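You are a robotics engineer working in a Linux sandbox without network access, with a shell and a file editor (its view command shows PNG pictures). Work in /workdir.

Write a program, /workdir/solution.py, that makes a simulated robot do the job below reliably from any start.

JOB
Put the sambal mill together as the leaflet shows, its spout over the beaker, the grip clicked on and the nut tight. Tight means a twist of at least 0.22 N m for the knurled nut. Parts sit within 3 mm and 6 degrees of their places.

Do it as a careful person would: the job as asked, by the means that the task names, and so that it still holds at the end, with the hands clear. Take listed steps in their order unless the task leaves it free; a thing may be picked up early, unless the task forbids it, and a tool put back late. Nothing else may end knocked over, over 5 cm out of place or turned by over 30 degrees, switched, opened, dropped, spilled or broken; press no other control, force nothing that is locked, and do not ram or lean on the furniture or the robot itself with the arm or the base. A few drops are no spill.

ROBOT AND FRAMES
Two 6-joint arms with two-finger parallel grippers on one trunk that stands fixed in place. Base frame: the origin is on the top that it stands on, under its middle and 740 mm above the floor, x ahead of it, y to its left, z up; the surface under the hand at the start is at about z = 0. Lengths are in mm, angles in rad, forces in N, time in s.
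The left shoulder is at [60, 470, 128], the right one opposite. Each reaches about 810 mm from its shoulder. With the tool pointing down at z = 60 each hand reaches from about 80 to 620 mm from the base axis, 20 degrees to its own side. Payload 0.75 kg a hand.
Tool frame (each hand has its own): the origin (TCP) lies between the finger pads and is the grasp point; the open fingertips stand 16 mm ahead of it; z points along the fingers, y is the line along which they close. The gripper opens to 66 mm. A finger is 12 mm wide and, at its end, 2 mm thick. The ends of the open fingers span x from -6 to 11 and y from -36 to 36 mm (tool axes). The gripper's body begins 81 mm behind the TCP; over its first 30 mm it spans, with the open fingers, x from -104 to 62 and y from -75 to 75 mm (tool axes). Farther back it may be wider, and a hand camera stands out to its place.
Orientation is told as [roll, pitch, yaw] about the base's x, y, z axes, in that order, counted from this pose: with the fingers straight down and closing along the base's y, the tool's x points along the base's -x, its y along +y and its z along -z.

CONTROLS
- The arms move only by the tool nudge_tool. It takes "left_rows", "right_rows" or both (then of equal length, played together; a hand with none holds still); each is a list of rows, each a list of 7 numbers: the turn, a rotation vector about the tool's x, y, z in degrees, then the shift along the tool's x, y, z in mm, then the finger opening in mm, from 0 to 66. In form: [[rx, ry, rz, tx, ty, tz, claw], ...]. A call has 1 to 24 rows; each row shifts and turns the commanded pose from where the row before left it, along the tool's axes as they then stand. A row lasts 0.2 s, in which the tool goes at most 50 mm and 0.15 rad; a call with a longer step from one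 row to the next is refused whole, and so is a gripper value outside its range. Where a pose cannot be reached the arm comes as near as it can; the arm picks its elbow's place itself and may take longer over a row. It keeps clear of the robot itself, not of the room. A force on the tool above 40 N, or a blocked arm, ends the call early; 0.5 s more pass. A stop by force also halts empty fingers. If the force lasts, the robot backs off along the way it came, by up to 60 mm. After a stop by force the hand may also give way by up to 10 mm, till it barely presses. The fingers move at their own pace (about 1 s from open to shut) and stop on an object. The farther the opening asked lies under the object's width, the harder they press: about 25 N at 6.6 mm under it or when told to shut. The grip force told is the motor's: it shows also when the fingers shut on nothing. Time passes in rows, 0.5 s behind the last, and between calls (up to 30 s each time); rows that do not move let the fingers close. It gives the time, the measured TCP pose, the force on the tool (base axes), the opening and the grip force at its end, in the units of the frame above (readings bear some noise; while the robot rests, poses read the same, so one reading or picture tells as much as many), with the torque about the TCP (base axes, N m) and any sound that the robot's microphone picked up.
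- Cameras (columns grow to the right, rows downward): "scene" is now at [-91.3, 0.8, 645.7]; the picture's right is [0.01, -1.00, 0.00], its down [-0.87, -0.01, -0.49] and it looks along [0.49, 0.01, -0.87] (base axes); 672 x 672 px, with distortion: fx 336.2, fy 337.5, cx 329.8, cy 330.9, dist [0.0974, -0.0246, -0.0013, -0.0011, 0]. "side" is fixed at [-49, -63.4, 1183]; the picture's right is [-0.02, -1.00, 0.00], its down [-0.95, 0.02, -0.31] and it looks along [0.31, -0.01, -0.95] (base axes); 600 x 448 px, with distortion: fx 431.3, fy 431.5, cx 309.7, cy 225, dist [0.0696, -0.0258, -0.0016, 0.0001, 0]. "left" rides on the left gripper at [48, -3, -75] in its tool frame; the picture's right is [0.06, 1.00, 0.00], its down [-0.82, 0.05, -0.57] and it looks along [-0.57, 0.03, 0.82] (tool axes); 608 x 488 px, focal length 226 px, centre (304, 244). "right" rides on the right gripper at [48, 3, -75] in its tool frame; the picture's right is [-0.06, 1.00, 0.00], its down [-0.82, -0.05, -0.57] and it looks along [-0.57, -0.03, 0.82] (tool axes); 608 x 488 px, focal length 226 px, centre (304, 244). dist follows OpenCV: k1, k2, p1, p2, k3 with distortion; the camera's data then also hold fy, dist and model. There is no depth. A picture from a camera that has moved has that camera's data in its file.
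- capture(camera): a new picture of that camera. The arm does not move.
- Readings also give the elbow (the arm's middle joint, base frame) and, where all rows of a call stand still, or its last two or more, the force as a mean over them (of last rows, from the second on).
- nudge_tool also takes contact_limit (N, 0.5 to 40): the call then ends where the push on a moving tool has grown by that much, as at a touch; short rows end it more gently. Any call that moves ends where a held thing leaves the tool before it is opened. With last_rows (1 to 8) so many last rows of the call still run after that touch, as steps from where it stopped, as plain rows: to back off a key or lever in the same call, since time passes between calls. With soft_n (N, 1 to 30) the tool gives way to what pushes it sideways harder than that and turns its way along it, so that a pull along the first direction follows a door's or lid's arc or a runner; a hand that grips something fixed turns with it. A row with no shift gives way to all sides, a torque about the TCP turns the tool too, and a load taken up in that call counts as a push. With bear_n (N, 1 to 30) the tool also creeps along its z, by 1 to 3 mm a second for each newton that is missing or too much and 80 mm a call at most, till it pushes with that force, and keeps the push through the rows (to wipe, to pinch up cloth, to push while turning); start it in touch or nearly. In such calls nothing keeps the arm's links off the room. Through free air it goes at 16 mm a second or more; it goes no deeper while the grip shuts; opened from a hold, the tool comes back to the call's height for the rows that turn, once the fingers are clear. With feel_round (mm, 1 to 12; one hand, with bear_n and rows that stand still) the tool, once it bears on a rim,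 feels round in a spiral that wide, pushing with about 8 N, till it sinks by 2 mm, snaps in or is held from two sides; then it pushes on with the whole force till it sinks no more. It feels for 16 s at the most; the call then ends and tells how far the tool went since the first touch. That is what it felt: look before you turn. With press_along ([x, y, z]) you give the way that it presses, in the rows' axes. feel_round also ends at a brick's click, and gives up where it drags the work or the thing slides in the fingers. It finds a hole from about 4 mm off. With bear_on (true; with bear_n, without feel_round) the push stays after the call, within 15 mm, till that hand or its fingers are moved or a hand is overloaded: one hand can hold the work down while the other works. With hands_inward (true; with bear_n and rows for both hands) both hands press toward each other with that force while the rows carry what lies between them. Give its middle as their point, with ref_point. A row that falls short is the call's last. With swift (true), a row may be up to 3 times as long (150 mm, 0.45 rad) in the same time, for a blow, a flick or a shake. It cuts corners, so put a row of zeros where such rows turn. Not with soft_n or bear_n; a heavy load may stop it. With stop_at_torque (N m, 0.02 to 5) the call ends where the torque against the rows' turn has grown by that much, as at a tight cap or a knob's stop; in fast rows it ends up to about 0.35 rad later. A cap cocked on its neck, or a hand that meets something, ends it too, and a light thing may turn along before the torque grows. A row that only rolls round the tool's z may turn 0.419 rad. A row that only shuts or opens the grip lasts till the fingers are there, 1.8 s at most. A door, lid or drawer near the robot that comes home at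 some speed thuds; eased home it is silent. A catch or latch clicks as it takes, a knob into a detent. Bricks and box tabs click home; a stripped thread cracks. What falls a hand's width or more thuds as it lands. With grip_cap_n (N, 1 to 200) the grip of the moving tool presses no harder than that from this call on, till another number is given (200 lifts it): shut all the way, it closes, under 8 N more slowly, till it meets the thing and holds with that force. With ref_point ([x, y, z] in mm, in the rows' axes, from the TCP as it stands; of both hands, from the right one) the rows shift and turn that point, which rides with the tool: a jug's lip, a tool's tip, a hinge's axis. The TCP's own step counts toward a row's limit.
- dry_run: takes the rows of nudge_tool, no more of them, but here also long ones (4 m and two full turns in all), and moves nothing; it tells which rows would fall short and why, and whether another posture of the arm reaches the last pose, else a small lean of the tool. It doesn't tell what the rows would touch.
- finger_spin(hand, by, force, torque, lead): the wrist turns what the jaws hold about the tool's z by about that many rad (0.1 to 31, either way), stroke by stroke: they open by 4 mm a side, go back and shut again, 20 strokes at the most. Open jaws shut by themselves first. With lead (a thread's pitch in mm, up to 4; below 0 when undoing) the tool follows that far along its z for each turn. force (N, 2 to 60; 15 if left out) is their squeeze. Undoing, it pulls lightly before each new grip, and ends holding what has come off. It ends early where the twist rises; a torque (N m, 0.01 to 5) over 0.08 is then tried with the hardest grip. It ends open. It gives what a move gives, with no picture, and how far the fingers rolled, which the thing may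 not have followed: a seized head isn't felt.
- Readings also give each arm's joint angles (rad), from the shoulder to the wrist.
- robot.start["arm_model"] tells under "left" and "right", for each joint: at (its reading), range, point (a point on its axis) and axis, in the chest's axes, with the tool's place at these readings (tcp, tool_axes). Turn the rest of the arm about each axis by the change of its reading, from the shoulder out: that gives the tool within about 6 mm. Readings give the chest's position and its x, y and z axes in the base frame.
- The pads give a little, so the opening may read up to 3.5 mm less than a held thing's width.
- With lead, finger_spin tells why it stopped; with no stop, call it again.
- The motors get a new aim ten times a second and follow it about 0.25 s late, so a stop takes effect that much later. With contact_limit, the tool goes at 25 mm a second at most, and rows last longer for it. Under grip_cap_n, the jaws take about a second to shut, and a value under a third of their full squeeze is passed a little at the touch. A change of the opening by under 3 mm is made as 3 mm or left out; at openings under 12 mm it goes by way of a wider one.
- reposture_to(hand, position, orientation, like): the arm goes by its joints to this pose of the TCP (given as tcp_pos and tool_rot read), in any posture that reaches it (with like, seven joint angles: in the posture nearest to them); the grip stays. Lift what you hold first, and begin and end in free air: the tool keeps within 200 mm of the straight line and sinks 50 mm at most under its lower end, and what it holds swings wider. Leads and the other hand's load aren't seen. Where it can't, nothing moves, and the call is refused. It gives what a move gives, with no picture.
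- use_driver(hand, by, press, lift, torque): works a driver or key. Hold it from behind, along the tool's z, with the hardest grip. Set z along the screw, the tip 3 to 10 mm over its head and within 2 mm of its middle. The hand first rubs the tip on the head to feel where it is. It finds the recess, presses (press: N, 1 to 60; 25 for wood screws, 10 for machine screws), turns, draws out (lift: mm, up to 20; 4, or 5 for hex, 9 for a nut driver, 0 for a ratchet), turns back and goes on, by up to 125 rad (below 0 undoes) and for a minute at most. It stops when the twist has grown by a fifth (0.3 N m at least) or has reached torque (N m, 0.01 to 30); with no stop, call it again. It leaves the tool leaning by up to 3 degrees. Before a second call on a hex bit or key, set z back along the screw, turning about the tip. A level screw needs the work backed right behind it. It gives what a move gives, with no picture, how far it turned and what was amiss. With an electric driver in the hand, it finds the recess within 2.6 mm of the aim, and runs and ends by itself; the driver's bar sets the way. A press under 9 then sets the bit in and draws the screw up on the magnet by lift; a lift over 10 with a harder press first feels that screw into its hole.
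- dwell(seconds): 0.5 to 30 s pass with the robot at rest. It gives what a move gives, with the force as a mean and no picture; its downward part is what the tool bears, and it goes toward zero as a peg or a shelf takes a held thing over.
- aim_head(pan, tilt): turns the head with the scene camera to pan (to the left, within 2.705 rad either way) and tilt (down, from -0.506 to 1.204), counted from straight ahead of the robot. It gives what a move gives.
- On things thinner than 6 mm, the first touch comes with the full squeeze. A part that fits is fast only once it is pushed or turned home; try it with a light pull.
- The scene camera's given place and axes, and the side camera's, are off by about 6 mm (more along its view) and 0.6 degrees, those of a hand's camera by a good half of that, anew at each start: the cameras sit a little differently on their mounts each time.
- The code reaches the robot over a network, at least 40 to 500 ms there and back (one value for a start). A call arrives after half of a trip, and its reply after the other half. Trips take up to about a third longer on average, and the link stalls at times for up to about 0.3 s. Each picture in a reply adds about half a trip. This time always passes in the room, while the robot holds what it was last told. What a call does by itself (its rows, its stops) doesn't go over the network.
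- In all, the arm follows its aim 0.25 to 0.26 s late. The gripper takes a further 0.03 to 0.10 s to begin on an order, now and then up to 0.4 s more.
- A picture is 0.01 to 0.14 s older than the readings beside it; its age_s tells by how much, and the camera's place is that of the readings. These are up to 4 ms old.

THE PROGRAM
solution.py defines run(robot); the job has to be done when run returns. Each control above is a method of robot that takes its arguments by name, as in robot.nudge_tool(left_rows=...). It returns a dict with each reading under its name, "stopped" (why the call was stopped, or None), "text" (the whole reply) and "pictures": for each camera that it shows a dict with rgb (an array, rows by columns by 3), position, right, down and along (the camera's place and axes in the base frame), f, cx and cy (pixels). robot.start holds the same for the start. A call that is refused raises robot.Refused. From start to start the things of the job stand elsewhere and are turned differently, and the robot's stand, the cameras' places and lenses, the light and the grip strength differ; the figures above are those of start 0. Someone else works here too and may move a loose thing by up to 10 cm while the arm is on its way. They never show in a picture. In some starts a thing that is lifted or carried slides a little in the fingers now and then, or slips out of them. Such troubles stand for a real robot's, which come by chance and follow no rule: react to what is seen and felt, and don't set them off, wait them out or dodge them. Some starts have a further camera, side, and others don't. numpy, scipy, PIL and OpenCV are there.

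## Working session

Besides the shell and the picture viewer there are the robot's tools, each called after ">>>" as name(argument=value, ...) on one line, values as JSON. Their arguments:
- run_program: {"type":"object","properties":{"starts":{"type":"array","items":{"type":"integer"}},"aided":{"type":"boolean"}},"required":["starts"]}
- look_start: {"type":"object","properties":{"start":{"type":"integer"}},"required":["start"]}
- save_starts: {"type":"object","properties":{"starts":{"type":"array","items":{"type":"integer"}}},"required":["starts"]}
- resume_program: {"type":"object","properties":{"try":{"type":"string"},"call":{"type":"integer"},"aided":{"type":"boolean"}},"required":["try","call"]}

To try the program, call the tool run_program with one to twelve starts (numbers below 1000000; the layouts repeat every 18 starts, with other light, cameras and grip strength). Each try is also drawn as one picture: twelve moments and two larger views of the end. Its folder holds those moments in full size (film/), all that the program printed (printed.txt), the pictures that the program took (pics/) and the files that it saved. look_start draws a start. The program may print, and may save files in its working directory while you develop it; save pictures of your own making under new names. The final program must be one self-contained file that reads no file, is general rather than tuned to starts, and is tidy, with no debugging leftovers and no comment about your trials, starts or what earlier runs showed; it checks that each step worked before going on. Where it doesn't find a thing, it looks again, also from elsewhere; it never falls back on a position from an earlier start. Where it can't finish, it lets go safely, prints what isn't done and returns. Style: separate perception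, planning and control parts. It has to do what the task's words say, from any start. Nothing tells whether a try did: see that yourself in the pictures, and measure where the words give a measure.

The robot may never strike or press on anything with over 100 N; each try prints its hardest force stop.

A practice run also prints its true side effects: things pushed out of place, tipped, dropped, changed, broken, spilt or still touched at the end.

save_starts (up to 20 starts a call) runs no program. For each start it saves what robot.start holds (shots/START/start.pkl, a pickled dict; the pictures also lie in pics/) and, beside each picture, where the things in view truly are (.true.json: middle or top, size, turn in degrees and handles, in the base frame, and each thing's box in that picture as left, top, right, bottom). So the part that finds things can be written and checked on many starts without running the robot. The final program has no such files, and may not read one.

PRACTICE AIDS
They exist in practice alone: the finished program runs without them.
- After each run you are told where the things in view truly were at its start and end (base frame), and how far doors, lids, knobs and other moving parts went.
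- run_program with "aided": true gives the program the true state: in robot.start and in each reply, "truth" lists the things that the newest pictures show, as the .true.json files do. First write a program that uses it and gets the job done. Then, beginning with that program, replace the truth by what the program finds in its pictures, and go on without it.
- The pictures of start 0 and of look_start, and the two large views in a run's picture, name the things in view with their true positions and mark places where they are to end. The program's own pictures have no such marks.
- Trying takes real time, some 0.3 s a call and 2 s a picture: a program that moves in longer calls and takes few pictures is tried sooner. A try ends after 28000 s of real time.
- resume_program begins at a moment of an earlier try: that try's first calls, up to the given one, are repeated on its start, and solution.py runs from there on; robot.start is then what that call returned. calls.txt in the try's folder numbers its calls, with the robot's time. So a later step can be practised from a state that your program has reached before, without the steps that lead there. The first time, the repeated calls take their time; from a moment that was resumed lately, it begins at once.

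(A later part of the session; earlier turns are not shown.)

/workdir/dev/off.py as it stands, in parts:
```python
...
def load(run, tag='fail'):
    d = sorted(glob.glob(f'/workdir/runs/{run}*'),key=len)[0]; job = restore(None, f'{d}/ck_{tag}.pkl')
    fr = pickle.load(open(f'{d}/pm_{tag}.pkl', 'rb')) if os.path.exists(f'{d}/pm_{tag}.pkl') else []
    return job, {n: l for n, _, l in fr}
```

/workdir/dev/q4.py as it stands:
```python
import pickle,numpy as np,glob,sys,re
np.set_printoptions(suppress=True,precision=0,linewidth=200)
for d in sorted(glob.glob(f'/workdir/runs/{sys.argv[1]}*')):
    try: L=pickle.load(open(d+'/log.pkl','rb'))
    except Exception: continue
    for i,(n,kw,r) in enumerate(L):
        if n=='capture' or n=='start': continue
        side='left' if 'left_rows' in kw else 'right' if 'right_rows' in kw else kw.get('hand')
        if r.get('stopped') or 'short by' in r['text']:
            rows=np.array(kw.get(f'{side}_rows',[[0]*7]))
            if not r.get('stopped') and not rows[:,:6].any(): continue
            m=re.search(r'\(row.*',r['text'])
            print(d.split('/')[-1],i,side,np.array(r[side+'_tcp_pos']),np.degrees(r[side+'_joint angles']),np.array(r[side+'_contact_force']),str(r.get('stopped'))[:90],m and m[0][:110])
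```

>>> run_program(starts=[64,59,82,72,73,74,75,77,78,79,80,81], aided=true)

```text
start 64: the program ran to its end; ended at 1524 s after 945 calls; force stops 0; side effects: none; picture: runs/049_start64/film.png
truly, at the start (base frame, mm): steel beaker middle [342.0, 240.0, 23.0], turned -105.0 degrees; spouted catch pan middle [247.0, 416.0, 14.0], turned -126.0 degrees; grooved bed stone middle [393.0, 417.0, 11.0], turned -162.0 degrees; brass spacer middle [432.0, 207.0, 5.0], turned 32.0 degrees; runner stone middle [394.0, -318.0, 40.0], turned 102.0 degrees; mill hopper middle [543.0, 132.0, 23.0], turned 37.0 degrees; crank arm middle [167.0, -44.0, 18.0], turned -36.0 degrees; pressure spring middle [265.0, 190.0, 9.0], turned -19.0 degrees; knurled nut middle [298.0, -232.0, 8.0], turned -104.0 degrees; wooden crank grip middle [429.0, -95.0, 14.0], turned 55.0 degrees; leaflet middle [598.0, -226.0, 133.0], turned -99.0 degrees
truly, at the end (base frame, mm): steel beaker middle [299.0, 81.0, 33.0], turned -136.0 degrees; spouted catch pan middle [379.0, 81.0, 84.0], turned -93.0 degrees; grooved bed stone middle [391.0, 80.0, 85.0], turned 87.0 degrees; brass spacer middle [391.0, 80.0, 92.0], turned 18.0 degrees; runner stone middle [391.0, 80.0, 137.0], turned 111.0 degrees; mill hopper middle [392.0, 80.0, 135.0], turned 32.0 degrees; crank arm middle [416.0, 111.0, 181.0], turned 52.0 degrees; pressure spring middle [390.0, 80.0, 190.0], turned -11.0 degrees; knurled nut middle [391.0, 80.0, 206.0], turned -84.0 degrees; wooden crank grip middle [444.0, 147.0, 199.0], turned 78.0 degrees
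Setback: neither arm can get at the pan.
Setback: the pan is not where it seemed to be.
[829] TWIST [0.31 0.34 0.34 0.36 0.29]
find@25 make@27 beaker@66 pan@143 stone@202 spacer@258 runner@354 hopper@408 crank@469 spring@518 nut@563 tighten@829 grip@923 click@942

start 59: the program ran to its end; ended at 1661 s after 948 calls; force stops 0; side effects: none; picture: runs/049_start59/film.png
truly, at the start (base frame, mm): steel beaker middle [320.0, 423.0, 23.0], turned -179.0 degrees; spouted catch pan middle [402.0, 174.0, 14.0], turned -126.0 degrees; grooved bed stone middle [180.0, 363.0, 11.0], turned 73.0 degrees; brass spacer middle [82.0, 115.0, 5.0], turned 81.0 degrees; runner stone middle [166.0, -150.0, 40.0], turned 83.0 degrees; mill hopper middle [289.0, -212.0, 23.0], turned 156.0 degrees; crank arm middle [58.0, -284.0, 18.0], turned -153.0 degrees; pressure spring middle [48.0, 65.0, 9.0], turned -97.0 degrees; knurled nut middle [406.0, -202.0, 8.0], turned -60.0 degrees; wooden crank grip middle [171.0, -277.0, 14.0], turned 44.0 degrees; tomato middle [536.0, 335.0, 25.0], turned -10.0 degrees; leaflet middle [572.0, -252.0, 133.0], turned -89.0 degrees
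truly, at the end (base frame, mm): steel beaker middle [200.0, 31.0, 33.0], turned 76.0 degrees; spouted catch pan middle [279.0, 30.0, 84.0], turned -89.0 degrees; grooved bed stone middle [291.0, 30.0, 85.0], turned -90.0 degrees; brass spacer middle [291.0, 30.0, 92.0], turned 97.0 degrees; runner stone middle [291.0, 30.0, 137.0], turned 117.0 degrees; mill hopper middle [291.0, 30.0, 135.0], turned -152.0 degrees; crank arm middle [270.0, -3.0, 181.0], turned -124.0 degrees; pressure spring middle [292.0, 30.0, 190.0], turned -58.0 degrees; knurled nut middle [291.0, 30.0, 206.0], turned -117.0 degrees; wooden crank grip middle [244.0, -41.0, 199.0], turned -165.0 degrees; tomato middle [541.0, 450.0, 24.0], turned -90.0 degrees; tomato middle [536.0, 335.0, 25.0], turned -10.0 degrees; enamel plate middle [561.0, 390.0, 8.0], turned -90.0 degrees; tomato middle [586.0, 390.0, 25.0], turned -50.0 degrees; leaflet middle [572.0, -252.0, 133.0], turned -89.0 degrees
Setback: the hopper is not where it was.
[873] TWIST [0.41 0.46 0.41 0.43 0.53]
find@23 make@26 beaker@64 pan@125 stone@184 spacer@241 runner@300 hopper@410 crank@510 spring@562 nut@605 tighten@873 grip@926 click@945

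start 82: the program ran to its end; ended at 1561 s after 962 calls; force stops 0; side effects: none; picture: runs/049_start82/film.png
truly, at the start (base frame, mm): steel beaker middle [342.0, 240.0, 23.0], turned -105.0 degrees; spouted catch pan middle [247.0, 416.0, 14.0], turned -126.0 degrees; grooved bed stone middle [393.0, 417.0, 11.0], turned -162.0 degrees; brass spacer middle [432.0, 207.0, 5.0], turned 32.0 degrees; runner stone middle [394.0, -318.0, 40.0], turned 102.0 degrees; mill hopper middle [543.0, 132.0, 23.0], turned 37.0 degrees; crank arm middle [167.0, -44.0, 18.0], turned -36.0 degrees; pressure spring middle [265.0, 190.0, 9.0], turned -19.0 degrees; knurled nut middle [298.0, -232.0, 8.0], turned -104.0 degrees; wooden crank grip middle [429.0, -95.0, 14.0], turned 55.0 degrees; leaflet middle [598.0, -226.0, 133.0], turned -99.0 degrees
truly, at the end (base frame, mm): steel beaker middle [299.0, 81.0, 33.0], turned -148.0 degrees; spouted catch pan middle [378.0, 81.0, 84.0], turned -90.0 degrees; grooved bed stone middle [390.0, 81.0, 85.0], turned 90.0 degrees; brass spacer middle [390.0, 80.0, 92.0], turned 49.0 degrees; runner stone middle [391.0, 80.0, 137.0], turned 154.0 degrees; mill hopper middle [391.0, 80.0, 135.0], turned 29.0 degrees; crank arm middle [388.0, 119.0, 181.0], turned 93.0 degrees; pressure spring middle [390.0, 79.0, 190.0], turned -13.0 degrees; knurled nut middle [391.0, 80.0, 206.0], turned -83.0 degrees; wooden crank grip middle [385.0, 165.0, 199.0], turned -150.0 degrees
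Setback: the beaker is not where it was.
Setback: the runner has slipped out of the fingers.
Setback: the runner is not where it seemed to be.
Setback: the runner is not where it seemed to be.
[878] TWIST [0.35 0.41 0.38 0.42 0.24 0.35]
find@27 make@30 beaker@85 pan@146 stone@208 spacer@265 runner@382 hopper@438 crank@502 spring@554 nut@600 tighten@878 grip@937 click@959

start 72: the program ran to its end; ended at 1475 s after 920 calls; force stops 0; side effects: none; picture: runs/049_start72/film.png
truly, at the start (base frame, mm): steel beaker middle [452.0, 362.0, 23.0], turned 81.0 degrees; spouted catch pan middle [360.0, 222.0, 14.0], turned 98.0 degrees; grooved bed stone middle [136.0, 192.0, 11.0], turned 44.0 degrees; brass spacer middle [237.0, 312.0, 5.0], turned 137.0 degrees; runner stone middle [242.0, -116.0, 40.0], turned -6.0 degrees; mill hopper middle [394.0, -116.0, 23.0], turned 91.0 degrees; crank arm middle [367.0, -318.0, 18.0], turned -66.0 degrees; pressure spring middle [522.0, 126.0, 9.0], turned -74.0 degrees; knurled nut middle [182.0, -227.0, 8.0], turned -113.0 degrees; wooden crank grip middle [456.0, 21.0, 14.0], turned 23.0 degrees; leaflet middle [625.0, -262.0, 133.0], turned -91.0 degrees
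truly, at the end (base frame, mm): steel beaker middle [250.0, 30.0, 33.0], turned 21.0 degrees; spouted catch pan middle [329.0, 30.0, 84.0], turned -89.0 degrees; grooved bed stone middle [341.0, 30.0, 85.0], turned 89.0 degrees; brass spacer middle [341.0, 30.0, 92.0], turned 171.0 degrees; runner stone middle [341.0, 30.0, 137.0], turned 13.0 degrees; mill hopper middle [341.0, 30.0, 135.0], turned 119.0 degrees; crank arm middle [379.0, 38.0, 181.0], turned 12.0 degrees; pressure spring middle [340.0, 30.0, 190.0], turned -94.0 degrees; knurled nut middle [341.0, 30.0, 206.0], turned 128.0 degrees; wooden crank grip middle [424.0, 48.0, 199.0], turned -120.0 degrees; tomato middle [591.0, 450.0, 24.0], turned -90.0 degrees; tomato middle [586.0, 335.0, 25.0], turned -10.0 degrees
Setback: the runner is not where it was.
[806] TWIST [0.51 0.4 0.33 0.37 0.52]
find@23 make@26 beaker@67 pan@128 stone@189 spacer@240 runner@312 hopper@369 crank@434 spring@486 nut@533 tighten@806 grip@895 click@917

start 73: the program ran to its end; ended at 1457 s after 898 calls; force stops 0; side effects: none; picture: runs/049_start73/film.png
truly, at the start (base frame, mm): steel beaker middle [305.0, 412.0, 23.0], turned 167.0 degrees; spouted catch pan middle [415.0, 110.0, 14.0], turned 44.0 degrees; grooved bed stone middle [108.0, 255.0, 11.0], turned -142.0 degrees; brass spacer middle [255.0, 196.0, 5.0], turned -107.0 degrees; runner stone middle [240.0, -268.0, 40.0], turned -62.0 degrees; mill hopper middle [374.0, -276.0, 23.0], turned -96.0 degrees; crank arm middle [258.0, -380.0, 18.0], turned -122.0 degrees; pressure spring middle [276.0, -141.0, 9.0], turned -43.0 degrees; knurled nut middle [423.0, -21.0, 8.0], turned 50.0 degrees; wooden crank grip middle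 [350.0, -142.0, 14.0], turned -76.0 degrees; leaflet middle [577.0, -266.0, 133.0], turned -90.0 degrees; tomato middle [536.0, 285.0, 25.0], turned -10.0 degrees
truly, at the end (base frame, mm): steel beaker middle [199.0, -21.0, 33.0], turned 47.0 degrees; spouted catch pan middle [278.0, -19.0, 84.0], turned -90.0 degrees; grooved bed stone middle [291.0, -20.0, 85.0], turned 179.0 degrees; runner stone middle [291.0, -20.0, 137.0], turned 26.0 degrees; mill hopper middle [291.0, -20.0, 135.0], turned -45.0 degrees; crank arm middle [326.0, -3.0, 181.0], turned 25.0 degrees; pressure spring middle [290.0, -20.0, 190.0], turned -52.0 degrees; knurled nut middle [291.0, -20.0, 206.0], turned 7.0 degrees; wooden crank grip middle [367.0, 17.0, 199.0], turned -86.0 degrees; tomato middle [541.0, 400.0, 24.0], turned -90.0 degrees; tomato middle [536.0, 285.0, 25.0], turned -10.0 degrees; leaflet middle [577.0, -266.0, 133.0], turned -90.0 degrees; enamel plate middle [561.0, 340.0, 8.0], turned -90.0 degrees; tomato middle [586.0, 340.0, 25.0], turned -50.0 degrees
[785] TWIST [0.49 0.48 0.46 0.48 0.5 ]
find@23 make@26 beaker@65 pan@127 stone@185 spacer@240 runner@302 hopper@356 crank@418 spring@470 nut@521 tighten@785 grip@874 click@895

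start 74: the program ran to its end; ended at 1589 s after 1060 calls; force stops 0; side effects: none; picture: runs/049_start74/film.png
truly, at the start (base frame, mm): steel beaker middle [267.0, 117.0, 23.0], turned 132.0 degrees; spouted catch pan middle [324.0, 273.0, 14.0], turned -83.0 degrees; grooved bed stone middle [402.0, -26.0, 11.0], turned 4.0 degrees; brass spacer middle [446.0, 51.0, 5.0], turned -89.0 degrees; runner stone middle [279.0, -333.0, 40.0], turned 122.0 degrees; mill hopper middle [360.0, -187.0, 23.0], turned -64.0 degrees; crank arm middle [63.0, -309.0, 18.0], turned 33.0 degrees; pressure spring middle [76.0, 253.0, 9.0], turned 52.0 degrees; knurled nut middle [64.0, -83.0, 8.0], turned -87.0 degrees; wooden crank grip middle [187.0, -304.0, 14.0], turned 156.0 degrees; leaflet middle [564.0, -247.0, 133.0], turned -88.0 degrees; tomato middle [541.0, 400.0, 24.0], turned -90.0 degrees; tomato middle [536.0, 285.0, 25.0], turned -10.0 degrees; enamel plate middle [561.0, 340.0, 8.0], turned -90.0 degrees; tomato middle [586.0, 340.0, 25.0], turned -50.0 degrees
truly, at the end (base frame, mm): steel beaker middle [199.0, -20.0, 33.0], turned 85.0 degrees; spouted catch pan middle [278.0, -20.0, 84.0], turned -90.0 degrees; grooved bed stone middle [291.0, -20.0, 85.0], turned 91.0 degrees; brass spacer middle [291.0, -20.0, 92.0], turned -101.0 degrees; runner stone middle [291.0, -19.0, 137.0], turned 25.0 degrees; mill hopper middle [291.0, -20.0, 135.0], turned -24.0 degrees; crank arm middle [327.0, -3.0, 181.0], turned 24.0 degrees; pressure spring middle [290.0, -20.0, 190.0], turned -13.0 degrees; knurled nut middle [291.0, -20.0, 206.0], turned 157.0 degrees; wooden crank grip middle [369.0, 15.0, 199.0], turned -142.0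 degrees; tomato middle [541.0, 400.0, 24.0], turned -90.0 degrees; leaflet middle [564.0, -247.0, 133.0], turned -88.0 degrees; tomato middle [536.0, 285.0, 25.0], turned -10.0 degrees
Setback: the beaker is not where it was.
Setback: the stone has slipped out of the fingers.
Setback: the runner has slipped out of the fingers.
[977] TWIST [0.24 0.24 0.28 0.31 0.28 0.27 0.26 0.34 0.34 0.39 0.43]
find@23 make@25 beaker@82 pan@145 stone@262 spacer@321 runner@417 hopper@473 crank@571 spring@622 nut@669 tighten@977 grip@1035 click@1057

start 75: the program ran to its end; ended at 1569 s after 914 calls; force stops 0; side effects: none; picture: runs/049_start75/film.png
truly, at the start (base frame, mm): steel beaker middle [301.0, 360.0, 23.0], turned 48.0 degrees; spouted catch pan middle [536.0, 218.0, 14.0], turned 89.0 degrees; grooved bed stone middle [213.0, 186.0, 11.0], turned -82.0 degrees; brass spacer middle [392.0, 317.0, 5.0], turned 153.0 degrees; runner stone middle [479.0, 80.0, 40.0], turned -8.0 degrees; mill hopper middle [454.0, -117.0, 23.0], turned 7.0 degrees; crank arm middle [262.0, -317.0, 18.0], turned 17.0 degrees; pressure spring middle [186.0, 304.0, 9.0], turned -41.0 degrees; knurled nut middle [234.0, -209.0, 8.0], turned 40.0 degrees; wooden crank grip middle [163.0, 39.0, 14.0], turned 76.0 degrees
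truly, at the end (base frame, mm): steel beaker middle [299.0, 79.0, 33.0], turned -11.0 degrees; spouted catch pan middle [378.0, 80.0, 84.0], turned -89.0 degrees; grooved bed stone middle [391.0, 80.0, 85.0], turned -91.0 degrees; brass spacer middle [391.0, 80.0, 92.0], turned 118.0 degrees; runner stone middle [391.0, 80.0, 137.0], turned 67.0 degrees; mill hopper middle [392.0, 80.0, 135.0], turned -25.0 degrees; crank arm middle [375.0, 44.0, 181.0], turned -114.0 degrees; pressure spring middle [392.0, 81.0, 190.0], turned -136.0 degrees; knurled nut middle [391.0, 80.0, 206.0], turned -13.0 degrees; wooden crank grip middle [357.0, 2.0, 199.0], turned -159.0 degrees
[834] TWIST [0.27 0.27 0.23 0.27 0.29 0.23 0.26 0.21 0.23 0.22 0.23 0.28]
find@24 make@27 beaker@65 pan@128 stone@187 spacer@243 runner@310 hopper@367 crank@426 spring@475 nut@523 tighten@834 grip@888 click@911

start 77: the program ran to its end; ended at 1526 s after 884 calls; force stops 0; side effects: none; picture: runs/049_start77/film.png
truly, at the start (base frame, mm): steel beaker middle [320.0, 423.0, 23.0], turned -179.0 degrees; spouted catch pan middle [402.0, 174.0, 14.0], turned -126.0 degrees; grooved bed stone middle [180.0, 363.0, 11.0], turned 73.0 degrees; brass spacer middle [82.0, 115.0, 5.0], turned 81.0 degrees; runner stone middle [166.0, -150.0, 40.0], turned 83.0 degrees; mill hopper middle [289.0, -212.0, 23.0], turned 156.0 degrees; crank arm middle [58.0, -284.0, 18.0], turned -153.0 degrees; pressure spring middle [48.0, 65.0, 9.0], turned -97.0 degrees; knurled nut middle [406.0, -202.0, 8.0], turned -60.0 degrees; wooden crank grip middle [171.0, -277.0, 14.0], turned 44.0 degrees; leaflet middle [572.0, -252.0, 133.0], turned -89.0 degrees; tomato middle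 [536.0, 335.0, 25.0], turned -10.0 degrees
truly, at the end (base frame, mm): steel beaker middle [199.0, 31.0, 33.0], turned 76.0 degrees; spouted catch pan middle [278.0, 30.0, 84.0], turned -91.0 degrees; grooved bed stone middle [291.0, 30.0, 85.0], turned 179.0 degrees; brass spacer middle [291.0, 30.0, 92.0], turned 60.0 degrees; runner stone middle [291.0, 30.0, 137.0], turned 180.0 degrees; mill hopper middle [291.0, 30.0, 135.0], turned 137.0 degrees; crank arm middle [272.0, 64.0, 181.0], turned 119.0 degrees; pressure spring middle [291.0, 29.0, 190.0], turned -60.0 degrees; knurled nut middle [291.0, 30.0, 206.0], turned -77.0 degrees; wooden crank grip middle [250.0, 104.0, 199.0], turned -151.0 degrees; tomato middle [541.0, 450.0, 24.0], turned -90.0 degrees; tomato middle [536.0, 335.0, 25.0], turned -10.0 degrees; enamel plate middle [561.0, 390.0, 8.0], turned -90.0 degrees; tomato middle [586.0, 390.0, 25.0], turned -50.0 degrees; leaflet middle [572.0, -252.0, 133.0], turned -89.0 degrees
Setback: the runner is not where it was.
[809] TWIST [0.48 0.47 0.43 0.45 0.36]
find@26 make@29 beaker@67 pan@130 stone@189 spacer@245 runner@321 hopper@377 crank@437 spring@494 nut@540 tighten@809 grip@861 click@881

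start 78: the program ran to its end; ended at 1435 s after 906 calls; force stops 0; side effects: none; picture: runs/049_start78/film.png
truly, at the start (base frame, mm): steel beaker middle [144.0, 241.0, 23.0], turned -92.0 degrees; spouted catch pan middle [426.0, 147.0, 14.0], turned 47.0 degrees; grooved bed stone middle [277.0, 263.0, 11.0], turned 93.0 degrees; brass spacer middle [375.0, 301.0, 5.0], turned 9.0 degrees; runner stone middle [216.0, -354.0, 40.0], turned -74.0 degrees; mill hopper middle [356.0, -158.0, 23.0], turned 172.0 degrees; crank arm middle [124.0, -158.0, 18.0], turned 149.0 degrees; pressure spring middle [489.0, 324.0, 9.0], turned 15.0 degrees; knurled nut middle [230.0, -233.0, 8.0], turned -58.0 degrees; wooden crank grip middle [460.0, -259.0, 14.0], turned 33.0 degrees; leaflet middle [611.0, -268.0, 133.0], turned -89.0 degrees; tomato middle [591.0, 450.0, 24.0], turned -90.0 degrees; tomato middle [586.0, 335.0, 25.0], turned -10.0 degrees
truly, at the end (base frame, mm): steel beaker middle [250.0, 29.0, 33.0], turned -123.0 degrees; spouted catch pan middle [329.0, 30.0, 84.0], turned -91.0 degrees; grooved bed stone middle [341.0, 30.0, 85.0], turned 90.0 degrees; brass spacer middle [341.0, 30.0, 92.0], turned -45.0 degrees; runner stone middle [341.0, 30.0, 137.0], turned 15.0 degrees; mill hopper middle [341.0, 31.0, 135.0], turned 152.0 degrees; crank arm middle [351.0, 68.0, 181.0], turned 74.0 degrees; pressure spring middle [340.0, 30.0, 190.0], turned -50.0 degrees; knurled nut middle [341.0, 30.0, 206.0], turned -154.0 degrees; wooden crank grip middle [364.0, 112.0, 199.0], turned -164.0 degrees; tomato middle [591.0, 450.0, 24.0], turned -90.0 degrees; tomato middle [586.0, 335.0, 25.0], turned -10.0 degrees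; leaflet middle [611.0, -268.0, 133.0], turned -89.0 degrees
Setback: the hopper has slipped out of the fingers.
[827] TWIST [0.27 0.33 0.41 0.33 0.32 0.36]
find@24 make@27 beaker@65 pan@128 stone@187 spacer@242 runner@303 hopper@385 crank@446 spring@497 nut@545 tighten@827 grip@881 click@903

start 79: the program ran to its end; ended at 1690 s after 968 calls; force stops 0; side effects: none; picture: runs/049_start79/film.png
truly, at the start (base frame, mm): steel beaker middle [151.0, 129.0, 23.0], turned -71.0 degrees; spouted catch pan middle [464.0, 26.0, 14.0], turned 6.0 degrees; grooved bed stone middle [54.0, 100.0, 11.0], turned -170.0 degrees; brass spacer middle [470.0, 198.0, 5.0], turned 71.0 degrees; runner stone middle [91.0, -145.0, 40.0], turned -87.0 degrees; mill hopper middle [307.0, -233.0, 23.0], turned -136.0 degrees; crank arm middle [60.0, -303.0, 18.0], turned 67.0 degrees; pressure spring middle [357.0, 100.0, 9.0], turned -119.0 degrees; knurled nut middle [406.0, -356.0, 8.0], turned -43.0 degrees; wooden crank grip middle [245.0, -115.0, 14.0], turned -96.0 degrees; leaflet middle [559.0, -291.0, 133.0], turned -89.0 degrees; tomato middle [541.0, 400.0, 24.0], turned -90.0 degrees; tomato middle [536.0, 285.0, 25.0], turned -10.0 degrees; enamel plate middle [561.0, 340.0, 8.0], turned -90.0 degrees; tomato middle [586.0, 340.0, 25.0], turned -50.0 degrees
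truly, at the end (base frame, mm): steel beaker middle [200.0, -20.0, 33.0], turned -101.0 degrees; spouted catch pan middle [278.0, -20.0, 84.0], turned -91.0 degrees; grooved bed stone middle [291.0, -20.0, 85.0], turned -90.0 degrees; brass spacer middle [291.0, -20.0, 92.0], turned -10.0 degrees; runner stone middle [291.0, -20.0, 137.0], turned -59.0 degrees; mill hopper middle [292.0, -21.0, 135.0], turned -83.0 degrees; crank arm middle [252.0, -20.0, 181.0], turned 180.0 degrees; pressure spring middle [292.0, -21.0, 190.0], turned -111.0 degrees; knurled nut middle [291.0, -20.0, 206.0], turned -23.0 degrees; wooden crank grip middle [206.0, -20.0, 199.0], turned -90.0 degrees; leaflet middle [559.0, -291.0, 133.0], turned -89.0 degrees; tomato middle [541.0, 400.0, 24.0], turned -90.0 degrees; tomato middle [536.0, 285.0, 25.0], turned -10.0 degrees; enamel plate middle [561.0, 340.0, 8.0], turned -90.0 degrees
Setback: the spacer is not where it was.
Setback: the fingers missed the spacer.
Setback: the spacer is not where it seemed to be.
[856] TWIST [0.34 0.31 0.28 0.29 0.43 0.36 0.32]
find@25 make@27 beaker@67 pan@128 stone@186 spacer@295 runner@355 hopper@413 crank@474 spring@522 nut@567 tighten@856 grip@946 click@965

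start 80: the program ran to its end; ended at 1798 s after 1032 calls; force stops 0; side effects: none; picture: runs/049_start80/film.png
truly, at the start (base frame, mm): steel beaker middle [484.0, 325.0, 23.0], turned 108.0 degrees; spouted catch pan middle [458.0, 160.0, 14.0], turned -176.0 degrees; grooved bed stone middle [174.0, 8.0, 11.0], turned -31.0 degrees; brass spacer middle [293.0, 265.0, 5.0], turned -154.0 degrees; runner stone middle [324.0, -197.0, 40.0], turned 12.0 degrees; mill hopper middle [454.0, -195.0, 23.0], turned -166.0 degrees; crank arm middle [188.0, -252.0, 18.0], turned 42.0 degrees; pressure spring middle [528.0, 30.0, 9.0], turned -143.0 degrees; knurled nut middle [378.0, -338.0, 8.0], turned 25.0 degrees; wooden crank grip middle [498.0, -76.0, 14.0], turned -12.0 degrees; leaflet middle [668.0, -252.0, 133.0], turned -88.0 degrees
truly, at the end (base frame, mm): steel beaker middle [299.0, -21.0, 33.0], turned 32.0 degrees; spouted catch pan middle [378.0, -20.0, 84.0], turned -90.0 degrees; grooved bed stone middle [391.0, -20.0, 85.0], turned -2.0 degrees; brass spacer middle [391.0, -20.0, 92.0], turned -114.0 degrees; runner stone middle [391.0, -20.0, 137.0], turned 76.0 degrees; mill hopper middle [391.0, -19.0, 135.0], turned 51.0 degrees; crank arm middle [381.0, -58.0, 181.0], turned -105.0 degrees; pressure spring middle [392.0, -19.0, 190.0], turned -163.0 degrees; knurled nut middle [391.0, -20.0, 206.0], turned 58.0 degrees; wooden crank grip middle [369.0, -102.0, 199.0], turned -102.0 degrees
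Setback: the hopper has slipped out of the fingers.
[920] TWIST [0.4 0.46 0.4 0.39 0.38]
find@25 make@28 beaker@68 pan@132 stone@192 spacer@249 runner@313 hopper@487 crank@547 spring@596 nut@638 tighten@920 grip@1009 click@1029

start 81: the program ran to its end; ended at 1439 s after 931 calls; force stops 0; side effects: none; picture: runs/049_start81/film.png
truly, at the start (base frame, mm): steel beaker middle [315.0, 434.0, 23.0], turned 64.0 degrees; spouted catch pan middle [173.0, 160.0, 14.0], turned -68.0 degrees; grooved bed stone middle [197.0, -147.0, 11.0], turned 32.0 degrees; brass spacer middle [353.0, 233.0, 5.0], turned -155.0 degrees; runner stone middle [79.0, -101.0, 40.0], turned -98.0 degrees; mill hopper middle [373.0, 73.0, 23.0], turned 87.0 degrees; crank arm middle [61.0, -235.0, 18.0], turned -99.0 degrees; pressure spring middle [3.0, 201.0, 9.0], turned 177.0 degrees; knurled nut middle [227.0, -280.0, 8.0], turned -174.0 degrees; wooden crank grip middle [121.0, -331.0, 14.0], turned 19.0 degrees; leaflet middle [389.0, -306.0, 133.0], turned -92.0 degrees; tomato middle [441.0, 450.0, 24.0], turned -90.0 degrees; tomato middle [486.0, 390.0, 25.0], turned -50.0 degrees; tomato middle [436.0, 335.0, 25.0], turned -10.0 degrees; enamel plate middle [461.0, 390.0, 8.0], turned -90.0 degrees
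truly, at the end (base frame, mm): steel beaker middle [98.0, 30.0, 33.0], turned 65.0 degrees; spouted catch pan middle [179.0, 31.0, 84.0], turned -90.0 degrees; grooved bed stone middle [191.0, 30.0, 85.0], turned 90.0 degrees; brass spacer middle [191.0, 30.0, 92.0], turned 152.0 degrees; runner stone middle [191.0, 30.0, 137.0], turned -175.0 degrees; mill hopper middle [190.0, 30.0, 135.0], turned 65.0 degrees; crank arm middle [208.0, 66.0, 181.0], turned 64.0 degrees; pressure spring middle [190.0, 30.0, 190.0], turned -115.0 degrees; knurled nut middle [191.0, 30.0, 206.0], turned -140.0 degrees; wooden crank grip middle [227.0, 107.0, 199.0], turned -120.0 degrees; leaflet middle [389.0, -306.0, 133.0], turned -92.0 degrees; tomato middle [441.0, 450.0, 24.0], turned -90.0 degrees; tomato middle [436.0, 335.0, 25.0], turned -10.0 degrees; tomato middle [486.0, 390.0, 25.0], turned -50.0 degrees; enamel plate middle [461.0, 390.0, 8.0], turned -90.0 degrees; leaflet middle [475.0, -805.0, 133.0], turned -90.0 degrees
Setback: the crank has slipped out of the fingers.
[809] TWIST [0.53 0.48 0.47 0.49 0.46]
find@24 make@26 beaker@64 pan@124 stone@184 spacer@240 runner@301 hopper@357 crank@445 spring@498 nut@540 tighten@809 grip@906 click@928
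```

```bash
cd /workdir/dev; cat q7.py; python q7.py 049 2>&1 | tail -40
```

```text
import pickle,glob,sys,re
import numpy as np
for run in sorted(glob.glob('/workdir/runs/%s*'%sys.argv[1])):
    try: L=pickle.load(open(run+'/log.pkl','rb')); txt=open(run+'/log.txt').read()
    except Exception: continue
    P=[(int(c),float(t),float(s)) for c,t,s in re.findall(r'\[(\d+)\]   piece (\S+) (\S+)',txt)]
    if len(P)<30: continue
    off=int(re.match(r'\[(\d+)',txt)[1]) if len(sys.argv)>2 else 0
    off=int(sys.argv[2]) if len(sys.argv)>2 else 0
    yaw={};tot=0;prev=None
    for i in range(P[0][0]-2,min(P[-1][0]+3,len(L)+off)):
        t=[x for x in (L[i-off][2].get('truth') or []) if 'nut' in x['name']]
        if t:
            if prev is not None: tot+=-((t[0]['yaw']-prev+180)%360-180)
            prev=t[0]['yaw']
        yaw[i]=tot
    end=tot; side='left' if 'left_rows' in L[P[0][0]-off][1] else 'right'
    print(run[14:],'total',end,'grip',L[P[-1][0]-off][2][side+'_grip_force'],'pieces',len(P))
    s='';last=None
    for c,t,st in P:
        if yaw[c]>end-75: s+=(' |' if last and c>last+1 else '')+f' {yaw[c]-end:.0f}:{t:.2f}'+(f'({st:.0f})' if st>4.4 else ''); last=c
    print('  ',s)
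049_start59 total 2217.0 grip 31.1 pieces 164
    -74:0.02 | -59:0.01 -44:0.08 -29:0.15 -15:0.29 -7:0.32 -6:0.36 -5:0.41 | -4:0.32 -4:0.38 -4:0.39 -3:0.46(5) | -3:0.38 -3:0.36 -2:0.41 -2:0.36 | -2:0.41 -1:0.43 -1:0.41 -1:0.38 | 0:0.53 0:0.31(7)
049_start64 total 2214.0 grip 33.0 pieces 158
    -69:0.04 -54:-0.01 -39:0.05 -25:0.12 -12:0.17 -4:0.28 -2:0.31 -2:0.27 | -2:0.26 -1:0.31 -1:0.34(8) | -1:0.34 -1:0.31(8) | -1:0.36 -1:0.18(8) | 0:0.29 0:0.19(6)
049_start72 total 2219.0 grip 33.0 pieces 160
    -63:0.07 -48:0.05 | -33:0.10 -20:0.28 -11:0.29 -8:0.34 -3:0.51(5) | -2:0.29 -2:0.33 -2:0.40(5) | -2:0.33 -2:0.31 -1:0.29(5) | -1:0.37 -1:0.31 -1:0.32(5) | -1:0.26 0:0.52(8)
049_start73 total 2218.0 grip 32.4 pieces 160
    -61:-0.01 -46:-0.02 -31:0.12 -17:0.27 -6:0.32 -4:0.49 -4:0.35 | -4:0.48 -3:0.40(7) | -3:0.46 -3:0.44 -2:0.44 -1:0.32(8) | -1:0.45 0:0.48(7) | 0:0.36 0:0.50(6)
049_start74 total 2216.0 grip 28.0 pieces 182
    -71:0.01 | -56:0.04 -41:0.04 -26:0.17 -13:0.21 -8:0.24 -7:0.22 -6:0.23 | -6:0.20 -6:0.12 -6:0.24 -5:0.15 -5:0.19 -5:0.18 | -5:0.20 -5:0.28(8) | -5:0.21 -4:0.31(6) | -4:0.19 -4:0.19 -4:0.28 -4:0.18 | -3:0.22 -3:0.22 -3:0.27 -3:0.20 | -3:0.24 -2:0.26(7) | -2:0.20 -2:0.34(6) | -2:0.23 -2:0.34(6) | -2:0.28 -2:0.21 -1:0.29 -1:0.39(5) | -1:0.23 -1:0.29 -1:0.28 0:0.43
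049_start75 total 2213.0 grip 29.3 pieces 174
    -63:0.04 -47:0.06 -33:0.13 -18:0.16 -7:0.27 -5:0.20 -4:0.24 -4:0.18 | -4:0.23 -4:0.27(6) | -3:0.23 -3:0.22(7) | -3:0.18 -3:0.27(6) | -2:0.23 -2:0.29(6) | -2:0.21 -2:0.23(5) | -2:0.18 -2:0.24 -1:0.26(9) | -1:0.21 -1:0.20(5) | -1:0.23 -1:0.17(6) | -1:0.19 0:0.18(4) 0:0.22(9) | 0:0.23 0:0.15(5) | 0:0.28 0:0.16(6)
049_start77 total 2224.0 grip 32.6 pieces 165
    -69:0.11 -54:0.04 -39:0.05 -25:0.25 -11:0.41 -6:0.48 -5:0.40 | -5:0.43 -5:0.47 -4:0.31 -4:0.46 | -4:0.43 -3:0.43 -3:0.28 -3:0.43 | -2:0.41 -2:0.45 -2:0.26 -1:0.41(4) | -1:0.36 -1:0.33 -1:0.30(8)
049_start78 total 2211.0 grip 29.4 pieces 159
    -73:0.02 -58:0.01 -43:0.02 | -28:0.11 -14:0.23 -6:0.22 -4:0.27 -2:0.26 | -2:0.24 -1:0.33(6) | -1:0.17 -1:0.41(5) | -1:0.21 0:0.33(5) | 0:0.17 0:0.32(7) | 0:0.15 0:0.36(5)
049_start79 total 2217.0 grip 32.5 pieces 174
    -67:0.02 -52:-0.01 -37:0.12 -22:0.20 -10:0.34 -6:0.20 -6:0.26 | -5:0.28 -5:0.23 -5:0.24 -5:0.16 -4:0.31 | -4:0.28 -4:0.23 -4:0.28 -4:0.21 | -3:0.27 -3:0.23 -3:0.29 -3:0.22 | -3:0.31 -2:0.29 -2:0.35 -2:0.43(6) | -2:0.36 -1:0.32 -1:0.28 -1:0.29 | -1:0.26 -1:0.32 0:0.21 0:0.28
049_start80 total 2217.0 grip 26.9 pieces 165
    -72:0.05 -57:0.04 -42:0.06 | -26:0.12 -14:0.24 -7:0.34 -6:0.40 -6:0.33 | -5:0.36 -5:0.44 -4:0.34 -3:0.46 | -3:0.26 -3:0.40 -3:0.35 -2:0.38 | -2:0.21 -2:0.33 -1:0.33 -1:0.39 | -1:0.18 -1:0.38 0:0.22 0:0.34
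049_start81 total 2221.0 grip 32.4 pieces 165
    -73:0.05(4) | -58:0.03 -43:0.06 -29:0.10 -14:0.32 -5:0.40 -4:0.53(6) | -4:0.33 -4:0.41 -3:0.45 -3:0.48(5) | -3:0.43 -2:0.46 -2:0.42 -2:0.47 | -2:0.38 -1:0.45 -1:0.29 -1:0.49 | 0:0.34 0:0.44 0:0.30 0:0.46
049_start82 total 2213.0 grip 28.1 pieces 167
    -74:-0.01 -59:0.05 -44:0.00 -29:0.07 -15:0.17 -6:0.32 -6:0.23 -6:0.35 | -6:0.25 -5:0.36 -2:0.41(7) | -2:0.22 -2:0.30 -2:0.38(7) | -2:0.15 -1:0.27 -1:0.42(6) | -1:0.18 -1:0.23 -1:0.14 0:0.24 0:0.20 | 0:0.15 0:0.23 0:0.35(6)
```

```bash
cd /workdir/dev; grep -n "stroke\|idle\|TWIST" ../runs/049_start75/log.txt | tail -32 | cut -c1-200; ls ../runs/049_start75; cat ../runs/049_start75/printed.txt | tail -20 | cut -c1-600
```

```text
649:[550] idle [0.12 0.14 0.12 0.13 0.08 0.1 0.12 0.11 0.12 0.13]
663:[566] stroke 207.50 [ 0.04 -0.01 0.02 -0.02 0.02 0.01 0.05 0.05 0.05 0.05]
677:[582] stroke 206.88 [0.08 0.07 0.04 0.02 0.06 0.04 0.02 0.04 0.02 0.03]
689:[596] stroke 206.25 [0.09 0.04 0.02 0.01 0.03 0.02 0.03 0.07 0.01 0.02]
701:[610] stroke 205.62 [0.07 0.01 0.02 0.03 0.05 0.02 0. 0.03 0.05 0.04]
713:[624] stroke 205.00 [0.04 0.02 0.05 0.06 0.08 0.04 0.03 0.04 0.05 0.04]
725:[638] stroke 204.38 [0.04 0.07 0.02 0.02 0.04 0. 0.01 0.03 0.02 0.04]
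737:[652] stroke 203.75 [0.09 0.02 0.08 0.03 0.09 0.03 0.02 0.07 0.05 0.02]
749:[666] stroke 203.12 [0.04 0.02 0.04 0.04 0.08 0.05 0.03 0.04 0.01 0.05]
761:[680] stroke 202.50 [0.08 0.07 0.05 0.02 0.07 0. 0.04 0.03 0.01 0.03]
773:[694] stroke 201.88 [ 0.03 0.02 -0.01 0.03 0.08 0. 0.04 -0.02 0.02 0. ]
785:[708] stroke 201.25 [ 0.06 0.04 0.02 0.01 0.06 0.04 0. 0.06 0.05 -0.02]
797:[722] stroke 200.62 [ 0.03 0.04 0.02 0.02 0.06 0.03 0.07 0.07 0.04 -0.01]
809:[736] stroke 200.00 [0.04 0.04 0.07 0.05 0.08 0.03 0.03 0. 0.04 0. ]
821:[750] stroke 199.38 [0.05 0.02 0.07 0.03 0.1 0.04 0.05 0.05 0.05 0.02]
833:[764] stroke 198.75 [0.02 0.05 0.04 0.06 0.13 0.16 0.27 0.2 0.24 0.18]
837:[770] stroke 198.50 [0.23 0.27]
841:[776] stroke 198.50 [0.23 0.22]
845:[782] stroke 198.50 [0.18 0.27]
849:[788] stroke 198.50 [0.23 0.29]
853:[794] stroke 198.50 [0.21 0.23]
859:[802] stroke 198.50 [0.18 0.24 0.26]
863:[808] stroke 198.50 [0.21 0.2 ]
867:[814] stroke 198.50 [0.23 0.17]
872:[821] stroke 198.50 [0.19 0.18 0.22]
876:[827] stroke 198.50 [0.23 0.15]
880:[833] stroke 198.50 [0.28 0.16]
881:[834] TWIST [0.27 0.27 0.23 0.27 0.29 0.23 0.26 0.21 0.23 0.22 0.23 0.28]
calls.txt
ck_beaker.pkl
ck_click.pkl
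ck_crank.pkl
ck_find.pkl
ck_grip.pkl
ck_hopper.pkl
ck_make.pkl
ck_nut.pkl
ck_pan.pkl
ck_runner.pkl
ck_spacer.pkl
ck_spring.pkl
ck_stone.pkl
ck_tighten.pkl
film
film.png
fits
log.pkl
log.txt
pics
printed.txt
solution.py
[834] TWIST [0.27 0.27 0.23 0.27 0.29 0.23 0.26 0.21 0.23 0.22 0.23 0.28]
find@24 make@27 beaker@65 pan@128 stone@187 spacer@243 runner@310 hopper@367 crank@426 spring@475 nut@523 tighten@834 grip@888 click@911
```

```bash
cd /workdir/dev; for r in 044 047 048; do python q7.py $r 2>&1 | grep total; done; cat > q10.py <<'E'
import pickle,glob,sys,re
import numpy as np
import matplotlib; matplotlib.use('Agg')
E
python -c "import matplotlib" ; python - <<'E'
import pickle
L=pickle.load(open('/workdir/runs/049_start75/log.pkl','rb'))
print([x for x in L[830][2]['truth'] if 'nut' in x['name']])
print(L[830][2]['text'])
E
grep -n "def plan_stroke" -B25 -A32 src/h_grasps.py
```

```text
044_start17 total 2221.0 grip 23.4 pieces 182
044_start28 total 2212.0 grip 29.0 pieces 173
044_start29 total 2219.0 grip 27.1 pieces 178
044_start31 total 2214.0 grip 25.1 pieces 176
044_start34 total 2219.0 grip 33.2 pieces 164
044_start37 total 2220.0 grip 32.8 pieces 158
044_start38 total 2216.0 grip 33.1 pieces 170
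044_start39 total 2201.0 grip 33.0 pieces 170
044_start41 total 2203.0 grip 32.9 pieces 164
044_start42 total 2220.0 grip 28.7 pieces 161
044_start5 total 2218.0 grip 32.9 pieces 169
047_start43 total 2203.0 grip 33.3 pieces 162
047_start44 total 2218.0 grip 28.5 pieces 166
047_start45 total 2205.0 grip 33.3 pieces 163
047_start46 total 2201.0 grip 30.3 pieces 159
047_start47 total 2217.0 grip 33.1 pieces 164
047_start48 total 2214.0 grip 31.4 pieces 171
047_start50 total 2217.0 grip 24.0 pieces 177
047_start51 total 2260.0 grip 28.8 pieces 203
047_start54 total 2215.0 grip 33.0 pieces 161
047_start55 total 2216.0 grip 23.7 pieces 172
047_start56 total 2220.0 grip 28.7 pieces 168
047_start57 total 2202.0 grip 32.8 pieces 160
048_start59 total 2220.0 grip 31.0 pieces 165
048_start60 total 2223.0 grip 33.3 pieces 161
048_start61 total 2219.0 grip 32.7 pieces 166
048_start62 total 2217.0 grip 26.7 pieces 167
048_start63 total 2199.0 grip 30.9 pieces 162
048_start66 total 2248.0 grip 30.2 pieces 168
048_start67 total 2216.0 grip 32.8 pieces 157
048_start68 total 2213.0 grip 26.5 pieces 196
048_start69 total 2200.0 grip 31.2 pieces 166
048_start70 total 2211.0 grip 24.6 pieces 165
048_start71 total 2215.0 grip 32.2 pieces 164
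[{'name': 'knurled nut', 'centre': [391.0, 80.0, 206.0], 'size': [34.0, 34.0, 15.0], 'yaw': -13.0, 'tilt': 0, 'foot_top_z': [199.0, 214.0]}]
time_s: 1425.2
left_tcp_pos: [394.6, 75.6, 219.4]
left_tool_rot: [-0.016, -0.318, 0.276]
left_contact_force: [5.5, -8.6, 4.0]
left_torque: [0.07, 0.04, 0.4]
left_gripper_width: 32.8
left_grip_force: 29.0
left_joint angles: [0.981, 0.496, 0.0, 0.922, -0.297, 1.606, 1.225]
left_elbow: [169.0, 308.1, 363.8]
right_tcp_pos: [281.7, -474.9, 325.0]
right_tool_rot: [0.051, -0.012, -0.021]
right_contact_force: [0.1, -0.2, 0.0]
right_torque: [0.0, -0.01, -0.02]
right_gripper_width: 48.4
right_grip_force: 0.1
right_joint angles: [-0.068, -0.407, 0.0, 1.648, 0.054, 1.892, -0.03]
right_elbow: [-4.0, -466.0, 426.9]
left joints allow a turn about the tool's z of: [4.189, -1.745]
chest position: [-0.1, -0.1, 128.0]
chest axes: [[1.0, 0.0, 0.0], [0.0, 1.0, 0.0], [0.0, 0.0, 1.0]]
head pan, tilt: [0.01, 0.927]
270-            pose = shifted(hand, turn('z', angle) @ (distance, 0, 0))
271-            view.pose, back = pose @ mount, inverse(pose @ load.pose)
272-            hidden = SHAPES[load.name].hides(carry(back, rim), carry(back, view.eye)) | ~view.shows(view.project(rim))
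273-            if not hidden.any() and is_free(side, pose, load.hold.width, obstacles, 8):
274-                choices.append((joint_room(joints_for(side, pose)), pose[:3, 3] - hand[:3, 3]))
275-                break
276-    enough = min(12.0, max([room for room, _ in choices], default=0.0) - 8)
277-    choices = [shift for room, shift in choices if room > max(enough, 0.0)]
278-    if not choices:
279-        raise Trouble(f'the {load.name} hides its place from the camera')
280-    near = min(choices, key=np.linalg.norm)
281-    return max(choices, key=lambda shift: np.linalg.norm(shift - near) - 0.9 * np.linalg.norm(shift)), near
282-
283-
284-class Stroke(NamedTuple):
285-    """An arm turns the nut clockwise, with the hand at this lean, through these bearings."""
286-    side: str
287-    lean: float
288-    bearings: np.ndarray
289-
290-    def poses(self, nut):
291-        """The hand's poses for a nut whose underside has its middle at that point."""
292-        return [hand_at(nut + UP * 2.0, bearing, self.lean, False) for bearing in self.bearings]
293-
294-
295:def plan_stroke(tip, obstacles):
296-    """The handiest stroke for a nut that starts at the spindle's tip: wide, and with the hand nearly upright."""
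297-    strokes, bulk, bearings = [], empty_hand(NUT_WIDTH + 18), np.arange(540, -180, -7.5)
298-    for side in SHOULDERS:
299-        for lean in range(0, 50, 8):
300-            high, low = ([joints_for(side, pose) for pose in Stroke(side, lean, bearings).poses(tip + UP * lift)]
301-                         for lift in (10, -25))
302-            run = []
303-            for bearing, a, b, before in zip(bearings, high, low, high[:1] + high):
304-                fine = min(joint_room(a), joint_room(b)) > 5 and np.abs(a - before).max() < 12
305-                run = run + [bearing] if fine and obstacles.gap(side, b, bulk) > 0 else []
306-                if 8 < len(run) < 25:
307-                    strokes.append(Stroke(side, lean, np.array(run)))
308-    if not strokes:
309-        raise Trouble('neither arm can turn the nut')
310-    return max(strokes, key=lambda stroke: 7.5 * len(stroke.bearings) - 2.5 * stroke.lean)
311-
312-
313-def plan_press(top, obstacles):
314-    """The side and the pose in which shut fingers bear on a point from above, in the plane where the arm is stiff."""
315-    access, choices = Access(obstacles, 45, -1.0), []
316-    for side, shoulder in SHOULDERS.items():
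317-        bearing = np.degrees(np.arctan2(top[1] - shoulder[1], top[0] - shoulder[0]))
318-        for lean in range(0, 50, 7):
319-            pose = hand_at(top, bearing, lean, False)
320-            rating = access.rate(side, shifted(pose, UP * 5), 0)
321-            choices += [(rating[0] + lean / 25, side, pose)] if rating else []
322-    if not choices:
323-        raise Trouble('neither arm can press on the grip')
324-    return min(choices, key=lambda choice: choice[0])[1:]Traceback (most recent call last):
  File "<string>", line 1, in <module>
    import matplotlib
ModuleNotFoundError: No module named 'matplotlib'
```

```bash
cd /workdir/dev; python q4.py 049 | cut -c1-220 | head -40; python q6.py 049 2>&1 | tail -12 | cut -c1-250; grep -n "TROUBLE" ../runs/049_start{64,79,82}/log.txt | cut -c1-160
```

```text
049_start74 199 left [279. 121. 237.] [ 40.  20.   0.  72.  41. 107.  75.] [ 4. -3.  2.] stopped in row 4 (left hand): the held thing left the tool; the commanded pose is now the  None
049_start74 353 right [273. -12. 290.] [ 57.  14.   0.  66.  21.  77. 125.] [4. 6. 4.] stopped in row 3 (right hand): the held thing left the tool; the commanded pose is now the None
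049_start78 323 right [ 320. -200.   88.] [ 65.  11.   0. 112. -42.  67. -65.] [-1. -0.  1.] stopped in row 6 (right hand): the held thing left the tool; the commanded pose is now the None
049_start80 334 right [ 427. -158.  272.] [  53.   13.    0.   71.  -32.   82. -112.] [-0.  1. -0.] stopped in row 5 (right hand): the held thing left the tool; the commanded pose is now the None
049_start81 375 right [  66. -194.   85.] [ 87.  11.   0. 110.   2.  89.   7.] [0. 3. 0.] stopped in row 9 (right hand): the held thing left the tool; the commanded pose is now the None
049_start82 351 left [367. 103. 136.] [  58.   10.    0.  102.  -28.   44. -121.] [-4.  7. -2.] stopped in row 22 (left hand): the held thing left the tool; the commanded pose is now the None
049_start80 334 hopper
    333 capture 0 None [([452.0, -199.0, 93.0], 1)]
    334 nudge_tool 11 [426.6, -158.2, 272.1] [([351.0, -341.0, 23.0], 180)]
    337 nudge_tool 24 [287.5, -474.3, 320.1] [([351.0, -341.0, 23.0], 180)]
049_start81 375 crank
    374 nudge_tool 3 [66.7, -191.3, 20.6] [([60.0, -235.0, 18.0], 0)]
    375 nudge_tool 9 [65.9, -194.3, 84.6] [([63.0, -231.0, 18.0], 0)]
    378 nudge_tool 2 [65.9, -197.3, 87.1] [([63.0, -231.0, 18.0], 0)]
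049_start82 351 runner
    350 nudge_tool 2 [381.0, 97.2, 167.5] [([391.0, 81.0, 168.0], 1)]
    351 nudge_tool 24 [366.9, 102.9, 135.7] [([392.0, 80.0, 137.0], 0)]
    354 nudge_tool 2 [364.2, 99.3, 257.8] [([392.0, 80.0, 137.0], 0)]
../runs/049_start64/log.txt:96:[69] TROUBLE neither arm can get at the pan
../runs/049_start64/log.txt:128:[78] TROUBLE the pan is not where it seemed to be
../runs/049_start79/log.txt:254:[194] TROUBLE the spacer is not where it was
../runs/049_start79/log.txt:366:[275] TROUBLE the fingers missed the spacer
../runs/049_start79/log.txt:396:[288] TROUBLE the spacer is not where it seemed to be
../runs/049_start82/log.txt:48:[36] TROUBLE the beaker is not where it was
../runs/049_start82/log.txt:451:[351] TROUBLE the runner has slipped out of the fingers
../runs/049_start82/log.txt:492:[365] TROUBLE the runner is not where it seemed to be
../runs/049_start82/log.txt:524:[376] TROUBLE the runner is not where it seemed to be
```

```bash
cd /workdir/dev; cat lg.py; python lg.py 049_start79 186-250 | cut -c1-220
```

```text
import sys,glob,re
run=sorted(glob.glob(f'/workdir/runs/{sys.argv[1]}*'),key=len)[0]; rs=[tuple(map(int,a.split('-'))) for a in sys.argv[2:] if a[0].isdigit()]; v='v' in sys.argv
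for l in open(run+'/log.txt'):
    m=re.match(r'\[(\d+)\]( +)',l)
    if m and any(a<=int(m[1])<=b for a,b in rs) and (v or len(m[2])==1) and ' seen ' not in l: print(re.sub(r'\[ ','[',l.strip())[:230])
[186] mill 0.78 1093.98 tip [1.08 0.49 -0.72] [0.28 -0.12 -0.12]
[186] fitted stone [0.89 0.9 0.89] 222.54 [-0.11 0.03 -0.94 0.77 -1.15 -0.55] [0.41 0.58 1.29 1.34 1.23 2.46]
[186] PLACED stone 0.89 [-0.12 0.02 -0.94 0.79 -1.14 -0.54]
[186] CHECKPOINT stone 186
[188] plan spacer left 1.41 True [-48.64 28. 104.02 60.49 44.32 72.36] [-78.54 25.37 86.23 47.02 56.01 94.13] (18, 36, 0.0) None
[191] part spacer 0.89 161.60 [-1.55 -0.57 -1.17 0. 0. 0. ] [0.4 0.21 1.12]
[194] part spacer 0.02 240.49 [5.66 5.21 0.01 0. 0. 0. ] [0.7 0.7 1.19]
[194] TROUBLE the spacer is not where it was
[194] CHECKPOINT t194 194
[194] fit:2286 > handle:2258 > take:2100 > sight_loose:1082 Trouble('the spacer is not where it was')
[194] Traceback (most recent call last):
[204] FALL spacer [0.93 0.57] [114.98 34.87]
[204] WEIGHED [114.32 37.05]
[204] plan spacer left 2.30 True [-54.14 50.2 61.75 46.12 70.25 78.63] [-78.54 25.37 86.23 47.02 56.01 94.13] (18, 36, 0.0) None
[206] part spacer 0.92 168.09 [-0.29 0.1 0.08 0. 0. 0. ] [0.26 0.21 1.11]
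[209] part spacer 0.94 238.39 [0.24 -0.13 0. 0. 0. 0. ] [0.18 0.13 0.83]
[216] at [0.24 -1.93 2.34] [-0.13 -0.11 -0.16]
[217] width 16.50 32.40
[220] held spacer 0.93 233.33 [0.2 0.01 -2.59 0.19 -1.15 -0.02]
[223] held spacer 0.85 235.23 [0.31 -0.06 -0.56 -0.29 -1.19 -0.01]
[223] mill 0.57 588.72 tip [0.95 0.49 -0.09] [0.28 0.18 0.46]
[225] held spacer 0.93 233.81 [-0.06 0.01 -0.07 -0.04 0.6 0. ]
[225] mill 0.79 533.26 tip [0.19 0.25 -0.29] [0. -0.09 0.08]
[225] over [-14.66 -2.91 -1.95 -0.07 -0.61 -0.22]
[233] aimed [-1.22 -0.43 0.1 -0.56 -0.64 0.37]
[238] left -5.00 [3. -10.7 4.2]
```

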